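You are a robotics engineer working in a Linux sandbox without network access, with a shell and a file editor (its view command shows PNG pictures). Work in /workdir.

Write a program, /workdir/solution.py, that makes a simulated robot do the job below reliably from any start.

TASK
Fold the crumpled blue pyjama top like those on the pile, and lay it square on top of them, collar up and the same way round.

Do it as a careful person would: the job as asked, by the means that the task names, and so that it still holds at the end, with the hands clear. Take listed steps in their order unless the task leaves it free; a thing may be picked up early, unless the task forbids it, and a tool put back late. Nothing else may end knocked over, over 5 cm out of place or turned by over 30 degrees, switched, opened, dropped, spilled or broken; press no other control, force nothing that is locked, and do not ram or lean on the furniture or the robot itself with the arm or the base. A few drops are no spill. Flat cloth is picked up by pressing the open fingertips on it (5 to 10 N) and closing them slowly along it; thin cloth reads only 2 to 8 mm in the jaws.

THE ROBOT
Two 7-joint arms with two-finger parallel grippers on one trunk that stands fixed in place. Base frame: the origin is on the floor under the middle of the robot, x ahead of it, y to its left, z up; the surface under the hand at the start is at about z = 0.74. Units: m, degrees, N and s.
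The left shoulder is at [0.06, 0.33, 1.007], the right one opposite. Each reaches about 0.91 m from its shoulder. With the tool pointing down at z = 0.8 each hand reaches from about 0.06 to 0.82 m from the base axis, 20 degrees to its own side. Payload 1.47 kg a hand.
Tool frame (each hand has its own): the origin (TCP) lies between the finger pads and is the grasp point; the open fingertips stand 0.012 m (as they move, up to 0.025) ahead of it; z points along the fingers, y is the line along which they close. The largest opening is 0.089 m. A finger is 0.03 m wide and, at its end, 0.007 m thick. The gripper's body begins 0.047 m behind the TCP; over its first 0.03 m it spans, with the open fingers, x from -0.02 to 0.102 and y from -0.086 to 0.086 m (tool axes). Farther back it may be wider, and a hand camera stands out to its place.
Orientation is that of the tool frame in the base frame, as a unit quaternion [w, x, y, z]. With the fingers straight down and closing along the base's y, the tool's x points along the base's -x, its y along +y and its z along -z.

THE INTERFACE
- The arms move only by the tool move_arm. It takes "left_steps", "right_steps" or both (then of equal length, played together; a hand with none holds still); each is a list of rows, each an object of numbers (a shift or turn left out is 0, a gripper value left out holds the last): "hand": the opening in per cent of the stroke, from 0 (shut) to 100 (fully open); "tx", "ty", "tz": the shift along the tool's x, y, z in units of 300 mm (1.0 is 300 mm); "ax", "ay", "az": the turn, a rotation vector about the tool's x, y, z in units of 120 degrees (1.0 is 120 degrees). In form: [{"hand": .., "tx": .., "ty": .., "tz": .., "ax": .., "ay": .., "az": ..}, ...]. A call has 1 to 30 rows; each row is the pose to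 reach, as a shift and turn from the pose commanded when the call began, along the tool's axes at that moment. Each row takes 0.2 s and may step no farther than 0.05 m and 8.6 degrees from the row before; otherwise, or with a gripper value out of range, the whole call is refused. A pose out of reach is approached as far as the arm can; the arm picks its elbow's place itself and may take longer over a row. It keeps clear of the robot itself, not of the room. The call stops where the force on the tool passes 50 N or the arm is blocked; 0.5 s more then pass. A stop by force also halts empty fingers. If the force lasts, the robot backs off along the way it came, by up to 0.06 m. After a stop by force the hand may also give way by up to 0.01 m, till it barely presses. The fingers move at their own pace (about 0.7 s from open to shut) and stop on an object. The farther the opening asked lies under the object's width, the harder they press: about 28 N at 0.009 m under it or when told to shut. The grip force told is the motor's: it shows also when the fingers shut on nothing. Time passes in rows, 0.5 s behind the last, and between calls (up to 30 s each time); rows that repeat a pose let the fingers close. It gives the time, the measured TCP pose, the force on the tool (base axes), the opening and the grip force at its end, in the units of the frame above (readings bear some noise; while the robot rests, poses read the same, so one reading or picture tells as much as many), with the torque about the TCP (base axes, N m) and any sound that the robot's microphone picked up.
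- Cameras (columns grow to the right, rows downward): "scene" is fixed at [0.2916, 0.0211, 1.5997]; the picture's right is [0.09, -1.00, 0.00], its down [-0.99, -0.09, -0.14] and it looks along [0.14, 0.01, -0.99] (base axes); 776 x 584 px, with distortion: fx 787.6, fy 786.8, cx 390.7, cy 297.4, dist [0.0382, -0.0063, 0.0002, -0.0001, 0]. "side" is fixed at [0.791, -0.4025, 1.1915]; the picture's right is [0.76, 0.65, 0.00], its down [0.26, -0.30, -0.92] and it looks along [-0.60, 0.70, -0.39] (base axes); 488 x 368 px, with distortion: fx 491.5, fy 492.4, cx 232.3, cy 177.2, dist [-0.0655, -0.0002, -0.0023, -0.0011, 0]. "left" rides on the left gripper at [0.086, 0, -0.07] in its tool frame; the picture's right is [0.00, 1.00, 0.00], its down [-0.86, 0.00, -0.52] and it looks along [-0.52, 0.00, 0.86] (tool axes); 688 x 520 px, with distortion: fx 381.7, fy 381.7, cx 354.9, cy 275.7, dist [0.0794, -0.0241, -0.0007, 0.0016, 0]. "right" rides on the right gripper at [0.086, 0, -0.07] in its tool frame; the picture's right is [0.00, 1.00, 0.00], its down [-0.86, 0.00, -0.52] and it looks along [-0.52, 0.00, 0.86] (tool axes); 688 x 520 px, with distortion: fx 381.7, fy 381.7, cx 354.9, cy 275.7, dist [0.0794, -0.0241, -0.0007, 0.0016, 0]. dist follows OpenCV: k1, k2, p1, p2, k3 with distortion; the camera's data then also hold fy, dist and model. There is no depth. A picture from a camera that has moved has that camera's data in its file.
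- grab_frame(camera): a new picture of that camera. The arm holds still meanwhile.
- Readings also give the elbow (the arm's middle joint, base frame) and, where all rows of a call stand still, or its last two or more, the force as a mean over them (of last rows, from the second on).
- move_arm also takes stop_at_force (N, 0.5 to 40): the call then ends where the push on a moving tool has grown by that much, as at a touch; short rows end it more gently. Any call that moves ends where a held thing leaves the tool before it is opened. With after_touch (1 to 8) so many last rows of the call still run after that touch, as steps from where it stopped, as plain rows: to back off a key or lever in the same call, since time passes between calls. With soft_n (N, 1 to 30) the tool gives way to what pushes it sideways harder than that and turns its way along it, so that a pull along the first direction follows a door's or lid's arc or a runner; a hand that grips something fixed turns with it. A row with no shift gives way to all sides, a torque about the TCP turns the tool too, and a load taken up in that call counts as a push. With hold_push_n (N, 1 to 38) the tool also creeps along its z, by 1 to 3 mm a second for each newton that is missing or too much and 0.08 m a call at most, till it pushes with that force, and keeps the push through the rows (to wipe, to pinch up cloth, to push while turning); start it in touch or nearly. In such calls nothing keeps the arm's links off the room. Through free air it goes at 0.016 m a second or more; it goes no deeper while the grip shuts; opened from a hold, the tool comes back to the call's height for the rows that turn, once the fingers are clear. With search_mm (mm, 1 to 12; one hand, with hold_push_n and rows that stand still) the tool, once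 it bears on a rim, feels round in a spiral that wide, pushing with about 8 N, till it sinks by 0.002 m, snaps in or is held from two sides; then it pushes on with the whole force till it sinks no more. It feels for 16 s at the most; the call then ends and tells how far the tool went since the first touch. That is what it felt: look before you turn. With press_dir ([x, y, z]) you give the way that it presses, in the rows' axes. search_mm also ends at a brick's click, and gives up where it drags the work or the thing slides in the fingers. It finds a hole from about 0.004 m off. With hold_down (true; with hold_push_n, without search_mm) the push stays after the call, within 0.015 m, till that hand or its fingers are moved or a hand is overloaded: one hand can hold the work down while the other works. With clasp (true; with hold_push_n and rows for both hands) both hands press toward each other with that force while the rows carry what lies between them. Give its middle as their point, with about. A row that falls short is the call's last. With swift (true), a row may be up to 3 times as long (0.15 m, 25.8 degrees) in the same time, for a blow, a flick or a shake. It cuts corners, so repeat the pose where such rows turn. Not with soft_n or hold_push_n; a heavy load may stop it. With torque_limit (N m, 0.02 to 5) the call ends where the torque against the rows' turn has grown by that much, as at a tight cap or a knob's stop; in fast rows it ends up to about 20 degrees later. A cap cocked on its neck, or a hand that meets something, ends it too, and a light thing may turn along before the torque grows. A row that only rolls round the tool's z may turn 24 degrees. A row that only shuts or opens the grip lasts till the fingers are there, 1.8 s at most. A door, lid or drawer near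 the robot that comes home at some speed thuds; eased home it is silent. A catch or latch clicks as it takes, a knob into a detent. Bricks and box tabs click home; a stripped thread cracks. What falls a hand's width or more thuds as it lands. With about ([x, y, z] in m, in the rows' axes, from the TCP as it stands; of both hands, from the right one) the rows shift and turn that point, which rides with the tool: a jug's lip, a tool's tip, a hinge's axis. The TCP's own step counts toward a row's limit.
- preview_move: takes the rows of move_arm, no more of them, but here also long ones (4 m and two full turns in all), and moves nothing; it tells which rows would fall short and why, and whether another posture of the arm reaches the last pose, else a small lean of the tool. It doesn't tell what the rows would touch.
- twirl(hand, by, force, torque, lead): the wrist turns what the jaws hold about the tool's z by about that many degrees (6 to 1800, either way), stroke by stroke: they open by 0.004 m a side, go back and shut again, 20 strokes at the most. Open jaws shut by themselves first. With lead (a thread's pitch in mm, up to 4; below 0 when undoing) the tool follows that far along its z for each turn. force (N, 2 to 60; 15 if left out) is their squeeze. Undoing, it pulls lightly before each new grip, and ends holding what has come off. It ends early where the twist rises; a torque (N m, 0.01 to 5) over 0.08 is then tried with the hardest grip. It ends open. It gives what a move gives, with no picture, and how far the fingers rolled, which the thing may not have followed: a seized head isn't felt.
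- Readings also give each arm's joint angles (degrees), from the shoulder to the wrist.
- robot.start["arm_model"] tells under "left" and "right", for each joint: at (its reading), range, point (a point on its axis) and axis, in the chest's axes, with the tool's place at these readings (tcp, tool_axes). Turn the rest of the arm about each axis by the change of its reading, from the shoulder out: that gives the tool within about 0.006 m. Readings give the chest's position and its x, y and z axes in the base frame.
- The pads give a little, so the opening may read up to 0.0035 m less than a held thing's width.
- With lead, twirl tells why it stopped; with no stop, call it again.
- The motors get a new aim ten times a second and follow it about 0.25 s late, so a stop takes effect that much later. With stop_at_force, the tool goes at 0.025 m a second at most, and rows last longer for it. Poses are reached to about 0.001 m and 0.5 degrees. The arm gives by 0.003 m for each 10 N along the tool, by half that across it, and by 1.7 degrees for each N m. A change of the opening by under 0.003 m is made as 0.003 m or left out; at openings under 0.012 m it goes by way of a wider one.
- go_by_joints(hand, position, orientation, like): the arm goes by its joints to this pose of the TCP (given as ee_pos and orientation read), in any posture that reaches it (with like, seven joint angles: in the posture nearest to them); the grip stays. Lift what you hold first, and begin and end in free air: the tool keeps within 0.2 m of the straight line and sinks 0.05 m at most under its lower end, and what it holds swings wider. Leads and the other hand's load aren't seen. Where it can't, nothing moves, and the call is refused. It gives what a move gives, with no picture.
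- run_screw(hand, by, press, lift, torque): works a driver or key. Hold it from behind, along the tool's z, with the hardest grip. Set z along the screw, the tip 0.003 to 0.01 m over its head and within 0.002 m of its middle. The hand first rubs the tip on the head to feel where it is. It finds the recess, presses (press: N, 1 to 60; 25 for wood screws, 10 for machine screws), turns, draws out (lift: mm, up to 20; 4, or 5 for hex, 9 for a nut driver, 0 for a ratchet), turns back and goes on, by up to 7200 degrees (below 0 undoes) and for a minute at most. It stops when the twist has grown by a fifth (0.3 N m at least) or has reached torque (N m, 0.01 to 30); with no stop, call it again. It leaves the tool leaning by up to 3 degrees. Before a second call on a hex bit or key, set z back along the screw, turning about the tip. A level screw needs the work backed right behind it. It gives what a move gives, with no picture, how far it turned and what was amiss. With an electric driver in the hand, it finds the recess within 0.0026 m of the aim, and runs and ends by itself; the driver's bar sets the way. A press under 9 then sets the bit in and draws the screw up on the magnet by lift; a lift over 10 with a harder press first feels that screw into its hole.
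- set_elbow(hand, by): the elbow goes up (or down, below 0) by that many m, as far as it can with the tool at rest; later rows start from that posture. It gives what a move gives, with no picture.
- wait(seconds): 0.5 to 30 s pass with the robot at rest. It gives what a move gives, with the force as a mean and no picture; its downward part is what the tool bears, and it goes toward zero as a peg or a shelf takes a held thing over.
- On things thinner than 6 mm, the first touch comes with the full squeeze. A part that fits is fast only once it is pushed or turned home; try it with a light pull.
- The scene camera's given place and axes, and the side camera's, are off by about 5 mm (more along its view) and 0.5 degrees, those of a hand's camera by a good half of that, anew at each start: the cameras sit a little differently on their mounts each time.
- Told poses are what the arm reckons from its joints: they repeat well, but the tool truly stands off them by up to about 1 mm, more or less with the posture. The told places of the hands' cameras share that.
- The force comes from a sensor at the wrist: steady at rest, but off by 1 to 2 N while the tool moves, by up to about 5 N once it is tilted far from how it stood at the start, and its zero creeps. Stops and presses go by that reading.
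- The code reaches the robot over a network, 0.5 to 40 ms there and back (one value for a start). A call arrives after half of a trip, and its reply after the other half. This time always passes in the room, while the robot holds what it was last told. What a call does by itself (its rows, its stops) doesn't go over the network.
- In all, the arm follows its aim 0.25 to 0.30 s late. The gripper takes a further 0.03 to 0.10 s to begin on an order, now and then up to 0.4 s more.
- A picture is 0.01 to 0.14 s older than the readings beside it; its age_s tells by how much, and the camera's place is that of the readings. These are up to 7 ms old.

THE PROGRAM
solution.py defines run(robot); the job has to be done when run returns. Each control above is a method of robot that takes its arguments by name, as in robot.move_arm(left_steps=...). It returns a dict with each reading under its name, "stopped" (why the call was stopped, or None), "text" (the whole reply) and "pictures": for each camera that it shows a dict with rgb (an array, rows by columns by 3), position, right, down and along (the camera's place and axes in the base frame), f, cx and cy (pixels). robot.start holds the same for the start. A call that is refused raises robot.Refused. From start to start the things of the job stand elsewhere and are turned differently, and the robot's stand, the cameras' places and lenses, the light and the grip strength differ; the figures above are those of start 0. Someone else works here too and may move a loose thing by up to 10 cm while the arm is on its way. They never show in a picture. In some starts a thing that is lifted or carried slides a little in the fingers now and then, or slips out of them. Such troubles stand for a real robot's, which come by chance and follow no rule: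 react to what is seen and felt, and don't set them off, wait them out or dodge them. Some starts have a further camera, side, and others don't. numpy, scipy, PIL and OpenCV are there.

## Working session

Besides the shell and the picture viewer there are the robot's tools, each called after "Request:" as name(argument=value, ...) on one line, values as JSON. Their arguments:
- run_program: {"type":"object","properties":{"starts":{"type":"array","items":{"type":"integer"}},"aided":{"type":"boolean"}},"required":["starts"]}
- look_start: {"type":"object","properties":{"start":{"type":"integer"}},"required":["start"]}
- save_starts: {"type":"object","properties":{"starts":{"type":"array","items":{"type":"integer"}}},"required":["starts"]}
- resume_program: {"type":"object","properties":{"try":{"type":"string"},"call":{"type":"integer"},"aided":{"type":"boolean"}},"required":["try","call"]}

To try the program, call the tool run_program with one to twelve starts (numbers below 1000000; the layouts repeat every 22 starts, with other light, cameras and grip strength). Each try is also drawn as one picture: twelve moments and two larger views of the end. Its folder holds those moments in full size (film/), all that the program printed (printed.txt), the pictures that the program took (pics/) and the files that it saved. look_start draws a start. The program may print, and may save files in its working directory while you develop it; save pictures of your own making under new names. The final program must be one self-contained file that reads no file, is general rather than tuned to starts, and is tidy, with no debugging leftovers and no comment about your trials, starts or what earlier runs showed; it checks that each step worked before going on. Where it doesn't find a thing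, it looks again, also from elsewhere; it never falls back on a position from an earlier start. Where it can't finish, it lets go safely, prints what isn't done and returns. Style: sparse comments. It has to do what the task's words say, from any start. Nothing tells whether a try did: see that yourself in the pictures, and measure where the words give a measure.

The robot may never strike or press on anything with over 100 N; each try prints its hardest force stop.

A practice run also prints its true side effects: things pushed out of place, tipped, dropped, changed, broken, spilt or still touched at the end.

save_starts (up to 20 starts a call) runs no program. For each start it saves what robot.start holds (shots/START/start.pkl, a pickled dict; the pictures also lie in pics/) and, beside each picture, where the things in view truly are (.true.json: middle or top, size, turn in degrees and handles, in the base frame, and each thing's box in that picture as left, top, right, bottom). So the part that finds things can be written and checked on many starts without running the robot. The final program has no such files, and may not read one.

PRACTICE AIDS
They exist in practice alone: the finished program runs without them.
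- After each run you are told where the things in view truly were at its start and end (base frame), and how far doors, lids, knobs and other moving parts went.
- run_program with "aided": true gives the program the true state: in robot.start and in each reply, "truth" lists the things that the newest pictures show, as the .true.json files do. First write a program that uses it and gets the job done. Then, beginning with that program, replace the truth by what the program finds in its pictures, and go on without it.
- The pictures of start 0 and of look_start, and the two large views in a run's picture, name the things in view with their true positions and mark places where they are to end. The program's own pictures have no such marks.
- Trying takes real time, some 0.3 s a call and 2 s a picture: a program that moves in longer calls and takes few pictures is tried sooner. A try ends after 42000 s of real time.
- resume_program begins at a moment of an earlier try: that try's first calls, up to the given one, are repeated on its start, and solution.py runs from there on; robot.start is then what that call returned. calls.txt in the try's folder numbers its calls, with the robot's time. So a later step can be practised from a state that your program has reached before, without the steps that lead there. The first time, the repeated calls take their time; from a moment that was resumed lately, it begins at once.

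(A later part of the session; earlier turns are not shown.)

```bash
cd /workdir; cat build.sh dev/debug.py dev/x3.py dev/ids0.py dev/maps.py dev/show.py dev/crop.py dev/data.py dev/tools.py dev/runmock.py; ls runs
```

```text
#!/bin/bash
# build.sh OUT [extra dev files]
out=$1; shift
cat /workdir/src/[a-z]_*.py "$@" > $out


# ================================================================ development only
import time as _time
import traceback as _traceback
_T0 = _time.time()
_LAST = {'n': 0, 'truth': {}, 'dir': '.'}


def note(*a):
    with open(_LAST['dir'] + '/log.txt', 'a') as f:
        print(*a, file=f)


def r3(v, n=3):
    return np.round(np.asarray(v, float), n).tolist()


class Spy:
    def __init__(self, robot):
        self.r, self.start, self.Refused, self.calls, self.t = robot, robot.start, robot.Refused, 0, 0
        self.keep(robot.start)

    def keep(self, s):
        for t in s.get('truth') or []:
            _LAST['truth'][t['name']] = t

    def __getattr__(self, name):
        def call(**kw):
            try:
                s = getattr(self.r, name)(**kw)
            except self.Refused as e:
                note('   REFUSED', name, e)
                raise
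            self.calls += 1
            self.keep(s)
            self.t = s.get('time_s', self.t)
            if name != 'grab_frame':
                hs = [h for h in HANDS if h + '_steps' in kw or kw.get('hand') == h]
                n = len(kw.get(hs[0] + '_steps', []))
                note(f"   #{self.calls} {self.t:.1f}s r{_time.time() - _T0:.0f} {name[:4]}{n}", *(
                    f"{h[0].upper()} {r3(s[h + '_ee_pos'])} F{r3(s[h + '_ft_force'], 1)} g{s[h + '_finger_gap'] * 1000:.1f} q{[int(v) for v in s[h + '_joint angles']]}" for h in hs),
                    'STOP ' + s['stopped'] if s['stopped'] else '')
                extra = [l[:160] for l in s['text'].split('\n') if l and not l.startswith(('left_', 'right_', 'chest', 'time_s', 'left joints', 'right joints', 'truth', 'stopped', 'stops so far'))]
                if extra:
                    note('      ', extra)
            return s
        return call


def truth_blue():
    return _LAST['truth'].get('blue pyjama top')


def colour(view):
    return np.dstack([view.layer(lambda c: c[..., k].astype(np.float32)) for k in (2, 1, 0)]).astype(np.uint8)


def save_map(im, tag, centre=None):
    _LAST['n'] += 1
    if centre is not None:
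        c = int(np.clip(to_cells(centre)[0], 230, im.shape[1] - 230))
        im = im[10:450, c - 230:c + 230]
    cv2.imwrite(f"{_LAST['dir']}/m{_LAST['n']:02d}_{tag}.png", im[::-1, ::-1])


def spy_on(cls, name, after=None, before=None):
    inner = getattr(cls, name)

    def outer(self, *a, **kw):
        if before:
            before(self, *a, **kw)
        out = inner(self, *a, **kw)
        if after:
            after(self, out, *a, **kw)
        return out
    setattr(cls, name, outer)


def _found(self, out, pictures, measure, z, name):
    view, blob = out
    _LAST['view'], _LAST['blob'] = view, blob
    t = truth_blue()
    note(f'FOUND {name} pics {len(view.pictures)} z {z:.3f} area {blob.area:.4f} centre', r3(blob.centre), 'long', r3(length(np.diff(blob.ends(), axis=0))))
    im = colour(view)
    _LAST['im'] = im.copy()
    if t and name != 'pile':
        note('   truth', {k: v for k, v in t.items() if k not in ('name', 'box')})
    save_map(im, name[:4], blob.centre)
    np.savez_compressed(f"{_LAST['dir']}/m{_LAST['n']:02d}.npz", mask=blob.mask)


def _fitted(self, out, blob, guess, errors):
    note(f'FIT n{len(errors)} motif {blob.motif is not None} err {self.error:.2f} worst {self.worst:.3f} centre', r3(self.centre), f'turn {self.turn:.1f} crease {heading(self.normal):.0f} offset {self.offset:.3f}')
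    _LAST['fit'] = self


def _boxed(self, out, blob, axis):
    note(f'BOX centre {r3(self.centre)} axis {heading(self.axis):.1f} w {self.width:.3f} l {self.length:.3f} fill {self.fill:.2f} spill {self.spill:.3f}')


def _planned(self, plan, *a, **kw):
    note('ACT cost', round(float(plan.cost), 1), _LAST.pop('kind', ''), {h: r3(p, 2) for h, p in plan.poses.items()}, '->',
         {h: r3(p, 2) for h, p in (plan.ends or {h: k[-1] for h, k in plan.keys.items()}).items()}, kw)
    im = _LAST['im'].copy()
    fit = _LAST.pop('fit', None)
    if fit:
        cv2.polylines(im, [np.int32(to_cells(fit.place(resample(PATTERN, 0.004))))], True, (0, 255, 255), 1)
    for h, p in plan.poses.items():
        col = (0, 0, 255) if h == 'left' else (0, 255, 0)
        for s in (1, -1):
            f = p[:2] + s * across(way(p[3])) * plan.spots[h].opening / 2
            cv2.polylines(im, [np.int32(to_cells([f - 0.015 * way(p[3]), f + 0.015 * way(p[3])]))], False, col, 2)
        path = [p] + list(plan.keys[h]) + ([plan.ends[h]] if plan.ends else [])
        cv2.polylines(im, [np.int32(to_cells(np.array(path)[:, :2]))], False, col, 1)
    save_map(im, 'act', _LAST['blob'].centre)


def _surveyed(self, out):
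    note('SURVEY edge', r3(self.edge), 'height', r3(self.height, 4), 'pile', r3(self.pile_height, 4), _LAST['truth'].get('folded green pyjama top'))
    save_map(np.uint8(self.clear < 0) * 200, 'clear')


spy_on(Bench, 'find', _found)
spy_on(Bench, 'survey', _surveyed)
spy_on(Fit, '__init__', _fitted)
spy_on(Box, '__init__', _boxed)
spy_on(Hands, 'lay', before=_planned)
spy_on(Hands, 'fold', before=_planned)
spy_on(Spreader, 'untangle', lambda self, out, blob: (_LAST.pop('fit', None), _LAST.update(kind=out[0])))
spy_on(Spreader, 'plan_hold', lambda self, out, fit, names, patience: note('   hold', names, 'front', round(float(fit.front_chance()), 2), out and round(float(out.cost), 1), 'flaws', [_LAST.get('flaws', {}).get(n) for n in names]))
spy_on(Spreader, 'ready', lambda self, out, fit, misses: note('READY', out, 'misses', misses, 'corners', r3(fit.missing([c for c, _ in CORNERS.values()])), 'neck', r3(fit.missing(NECK_RIM).max()), 'hem', r3(fit.missing(HEM_RIM).max()),
       'strain', r3(self.folding_strain(lambda points: fit.place(np.atleast_2d(points))[:, None])[0], 1)))
spy_on(Hands, 'set_down', before=lambda self: note('SET DOWN', _traceback.format_exc().strip().split('\n')[-1]))
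spy_on(Job, 'shape_fault', lambda self, out, b: note('   shape fault', r3(out, 2)))
spy_on(Job, 'place_fault', lambda self, out, t: note('   place fault', r3(out, 2), 'off', r3(self.bench.pile.own(t.centre)), r3(wrap(heading(t.axis) - heading(self.bench.pile.axis)), 1),
       'out', r3((abs(self.bench.pile.own(t.blob.outline)) - self.size() / 2).max(0)), 'in', r3((self.size() / 2 - abs(self.bench.pile.own(t.corners()))).max(0)),
       'motif', t.blob.motif is not None and r3(t.own(t.blob.motif) - [t.length / 2 - COLLAR_LINE + MOTIF[1], 0])))
spy_on(Spreader, 'corner_spot', lambda self, out, fit, name, up: _LAST.setdefault('flaws', {}).update({name: round(float(out[2]), 1)}))
_run = run


def run(robot):
    spy = Spy(robot)
    try:
        (experiment if 'experiment' in globals() else _run)(spy)
    except Exception:
        note(_traceback.format_exc())
        print('crash', _traceback.format_exc().strip().split('\n')[-1])
    note('END', spy.t, truth_blue())


CAP = 7000


def _timed(self, *a, **kw):
    if _time.time() - _T0 > CAP:
        raise GiveUp('time')


spy_on(Hands, 'pinch', before=_timed)
spy_on(Hands, 'release', before=lambda self, *a: extra_pictures(self.arms.robot, 'before release'))
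spy_on(Hands, 'stretch', after=lambda self, out, ends: extra_pictures(self.arms.robot, 'hang'))
spy_on(Job, 'fold_sides', before=lambda self, fit: (note('FLAT at call', self.arms.robot.calls), extra_pictures(self.arms.robot, 'flat')))
spy_on(Job, 'fold_in_half', before=lambda self, strip: (note('STRIP at call', self.arms.robot.calls), extra_pictures(self.arms.robot, 'strip')))
spy_on(Job, 'stack', before=lambda self, b: (note('BUNDLE at call', self.arms.robot.calls), extra_pictures(self.arms.robot, 'bundle')),
       after=lambda self, out, b: note('DONE'))
spy_on(Bench, 'look_on_pile', after=lambda self, out: extra_pictures(self.robot, 'placed'))
IDS = {0: [0.4225, 0.1883, 1.0206, 0.4502, -0.109, 1.0499], 1: [0.3961, 0.504, 1.0573, 0.4598, 0.0497, 1.0126], 2: [0.4297, 0.1716, 1.0031, 0.4346, -0.1586, 1.0547], 3: [0.3535, 0.1693, 1.0951, 0.417, -0.2003, 1.0191], 4: [0.4016, 0.2297, 1.0579, 0.4288, -0.1746, 1.0075], 5: [0.4942, 0.3484, 1.0389, 0.5076, -0.0801, 1.0699], 6: [0.4297, 0.1718, 1.0664, 0.437, -0.1528, 1.0504], 7: [0.4995, 0.3356, 1.038, 0.3798, -0.0951, 1.0774], 8: [0.3621, 0.149, 1.1041, 0.3706, -0.1266, 1.0788], 9: [0.4625, 0.0142, 1.03, 0.4624, -0.4758, 1.0638], 10: [0.438, 0.1501, 1.0392, 0.3685, -0.1324, 1.094], 11: [0.4429, 0.4631, 1.021, 0.4627, -0.0112, 1.0071], 12: [0.4277, 0.3156, 1.0277, 0.4626, -0.0128, 0.9974], 13: [0.3691, 0.131, 1.103, 0.427, -0.1787, 1.0052], 14: [0.3783, 0.389, 1.103, 0.4602, -0.0511, 1.0142], 15: [0.4508, 0.1059, 1.0497, 0.4154, -0.2039, 1.0259], 16: [0.4418, 0.1381, 0.9988, 0.4192, -0.1964, 1.0529], 17: [0.4517, 0.2055, 1.0487, 0.4349, -0.1598, 1.0611], 18: [0.4552, 0.2459, 1.0891, 0.4293, -0.1734, 1.0213], 19: [0.4985, 0.3385, 1.0231, 0.3862, -0.0641, 1.0611], 20: [0.4627, -0.0057, 1.0746, 0.4799, -0.4234, 1.0826], 21: [0.5158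, -0.0253, 0.9968, 0.3598, -0.4128, 1.0915]}


def start_id(s):
    v = np.array(list(s['left_ee_pos']) + list(s['right_ee_pos']))
    return min(IDS, key=lambda i: np.linalg.norm(v - IDS[i]))


def extra_pictures(robot, tag=''):
    for cam in ('scene', 'side'):
        if cam in robot.start['pictures'] and type(robot.r).__name__ != 'Mock':
            robot.grab_frame(camera=cam)
    note('PICS', tag, robot.calls)
import sys, glob, cv2, numpy as np
d = sys.argv[1]
pat = sys.argv[2] if len(sys.argv) > 2 else 'act'
cols = int(sys.argv[3]) if len(sys.argv) > 3 else 4
fs = sorted(glob.glob(d + '/m*_act.png'))
last = sorted(glob.glob(d + '/m*_blue.png'))[-1]
if not fs or last > fs[-1]: fs.append(last)
if pat != 'act': fs = sorted(glob.glob(d + f'/m*_{pat}.png'))
ims = []
for f in fs:
    im = cv2.imread(f)[30:430, 20:440].copy()
    cv2.putText(im, f.split('/')[-1][:3], (3, 16), 0, 0.55, (255, 255, 255), 2)
    ims.append(im)
while len(ims) % cols: ims.append(ims[0] * 0)
cv2.imwrite('view/a.png' if len(sys.argv) < 5 else sys.argv[4], np.vstack([np.hstack(ims[i:i + cols]) for i in range(0, len(ims), cols)]))
import sys,glob
sys.path.insert(0,'/workdir/dev')
from tools import *
# show.py run cams cols width [from to]
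run,cams,cols,w=sys.argv[1],sys.argv[2].split(','),int(sys.argv[3]),int(sys.argv[4])
fs=[f for r in run.split(',') for f in sorted(glob.glob(f'/workdir/runs/{r}/pics/*.png')) if f[:-4].split('_')[-1] in cams]
if len(sys.argv)>5:
    fs=[f for f in fs if int(sys.argv[5])<=int(os.path.basename(f)[:3])<=int(sys.argv[6])]
sheet([cv2.imread(f) for f in fs],cols,w,'/workdir/view/a.png',[f.split('/')[-3][4:]+' '+f.split('/')[-1][:-4] for f in fs])
print(len(fs))
import sys
sys.path.insert(0,'/workdir/dev')
from tools import *
def crop(f,c,z,half,out=420):
    p=load(f);uv=project(p,np.array([*c,z]))
    d=np.linalg.norm(np.array([*c,z])-p['position']);h=int(half*p['f']/d)
    im=cv2.copyMakeBorder(p['rgb'][:,:,::-1],400,400,400,400,0)
    u,v=int(uv[0])+400,int(uv[1])+400
    im=cv2.resize(im[v-h:v+h,u-h:u+h],(out,out),interpolation=cv2.INTER_CUBIC)
    cv2.putText(im,f.split('/')[-3][4:]+' '+f.split('/')[-1][:-4],(3,16),0,0.55,(255,255,255),2)
    return im
if __name__=='__main__':
    R='/workdir/runs/008_start29/pics/';Q='/workdir/runs/008_start22/pics/'
    a=[crop(R+'186_scene.png',(0.62,0.02),0.76,0.2),crop(R+'187_side.png',(0.62,0.02),0.76,0.2),crop(R+'205_side.png',(0.58,-0.215),0.8,0.2),crop(R+'212_scene.png',(0.6,-0.215),0.8,0.2),crop(R+'213_side.png',(0.6,-0.215),0.8,0.2)]
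    b=[crop(Q+'269_scene.png',(0.55,0.1),0.76,0.2),crop(Q+'270_side.png',(0.55,0.1),0.76,0.2),crop(Q+'288_side.png',(0.45,-0.315),0.8,0.2),crop(Q+'297_scene.png',(0.45,-0.315),0.8,0.2),crop(Q+'298_side.png',(0.45,-0.315),0.8,0.2)]
    c=[crop(R+'209_right.png',(0.6,-0.215),0.8,0.17),crop(Q+'293_right.png',(0.45,-0.315),0.8,0.17),crop(Q+'314_right.png',(0.45,-0.315),0.8,0.17),crop(Q+'318_scene.png',(0.45,-0.315),0.8,0.2),crop(Q+'319_side.png',(0.45,-0.315),0.8,0.2)]
    cv2.imwrite('/workdir/view/a.png',np.vstack([np.hstack(x) for x in (a,b,c)]))
import re, glob, ast, numpy as np
def states(run):
    """(dir, n, mask, truth, edge) for each look at the blue top."""
    out = []
    for d in sorted(glob.glob(f'/workdir/runs/{run}')):
        lines = open(d + '/log.txt').read().split('\n')
        n, edge = 0, None
        for i, l in enumerate(lines):
            if l.startswith(('FOUND', 'ACT', 'SURVEY')):
                n += 1
            if l.startswith('SURVEY'):
                edge = float(l.split()[2])
            if l.startswith('FOUND blue') and edge:
                t = ast.literal_eval(lines[i + 1][9:]) if lines[i + 1].startswith('   truth') else None
                out.append((d, n, np.load(f'{d}/m{n:02d}.npz')['mask'], t, edge))
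    return out
import cv2,json,numpy as np,pickle,glob,os
from sheet import sheet
def load(png):
    d=json.load(open(png[:-4]+'.json'))
    d={k:(np.array(v) if isinstance(v,list) else v) for k,v in d.items()}
    d['rgb']=cv2.imread(png)[:,:,::-1].copy()
    return d
def project(pic,P):
    d=np.asarray(P,float)-pic['position']
    z=np.maximum(d@pic['along'],1e-3);x=d@pic['right']/z;y=d@pic['down']/z
    k1,k2,p1,p2,k3=pic.get('dist',np.zeros(5))
    r2=np.minimum(x*x+y*y,2.0);f=1+k1*r2+k2*r2**2+k3*r2**3
    return np.stack([pic['cx']+pic['f']*(x*f+2*p1*x*y+p2*(r2+2*x*x)),pic['cy']+pic.get('fy',pic['f'])*(y*f+p1*(r2+2*y*y)+2*p2*x*y)],-1)
def top(pic,x0,x1,y0,y1,res=0.002,z=0.74,grid=True):
    xs=np.arange(x1,x0,-res);ys=np.arange(y1,y0,-res)
    X,Y=np.meshgrid(xs,ys,indexing='ij')
    uv=project(pic,np.stack([X,Y,np.full_like(X,z)],-1)).astype(np.float32)
    im=cv2.remap(pic['rgb'],uv[...,0],uv[...,1],cv2.INTER_CUBIC)[:,:,::-1].copy()
    if grid:
        for x in np.arange(np.ceil(x0*10)/10,x1,0.1):
            r=int(round((x1-x)/res));cv2.putText(im,f'{x:.1f}',(0,r),0,0.4,(255,255,255),1)
            for y in np.arange(np.ceil(y0*10)/10,y1,0.1):
                cv2.drawMarker(im,(int(round((y1-y)/res)),r),(255,255,255),0,5)
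        for y in np.arange(np.ceil(y0*10)/10,y1,0.1):
            cv2.putText(im,f'{y:.1f}',(int((y1-y)/res)-10,12),0,0.4,(255,255,255),1)
    return im
import sys,os,shutil,time,glob
sys.path.insert(0,'/workdir/dev')
os.environ['OMP_NUM_THREADS']='1';os.environ['OPENBLAS_NUM_THREADS']='1'
from mock import *
from sheet import sheet
cv2.setNumThreads(1)
src=open(sys.argv[1]).read()
for k in map(int,sys.argv[2].split(',')):
    d=f'/workdir/mock/{k}'; shutil.rmtree(d,ignore_errors=True); os.makedirs(d)
    g={}; exec(compile(src,sys.argv[1],'exec'),g); g['_LAST']['dir']=d
    m=Mock(k,int(sys.argv[3]) if len(sys.argv)>3 else 0); t=time.time(); g['run'](m)
    log=open(d+'/log.txt').read()
    print(k,f'real {time.time()-t:.0f} sim {m.t:.0f} awake {m.awake:.0f} acts',log.count('ACT'),'downs',log.count('SET DOWN'),'ikwarn',len(m.warn),m.warn[:1],flush=True)
    fs=sorted(glob.glob(d+'/m*act.png'))+sorted(glob.glob(d+'/m*blue.png'))[-1:]
    if fs: sheet([cv2.imread(f) for f in fs],6,320,d+'/sheet.png',[os.path.basename(f) for f in fs])
003_start0
004_start0
004_start10
004_start13
004_start15
004_start17
004_start18
004_start19
004_start2
004_start3
004_start4
004_start6
004_start8
005_start0
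005_start10
005_start13
005_start2
005_start3
005_start8
006_start0
006_start13
006_start16
006_start17
006_start21
006_start8
007_start0
007_start11
007_start13
007_start17
007_start21
007_start8
008_start22
008_start23
008_start29
008_start30
008_start31
008_start36
009_start22
010_start29
```

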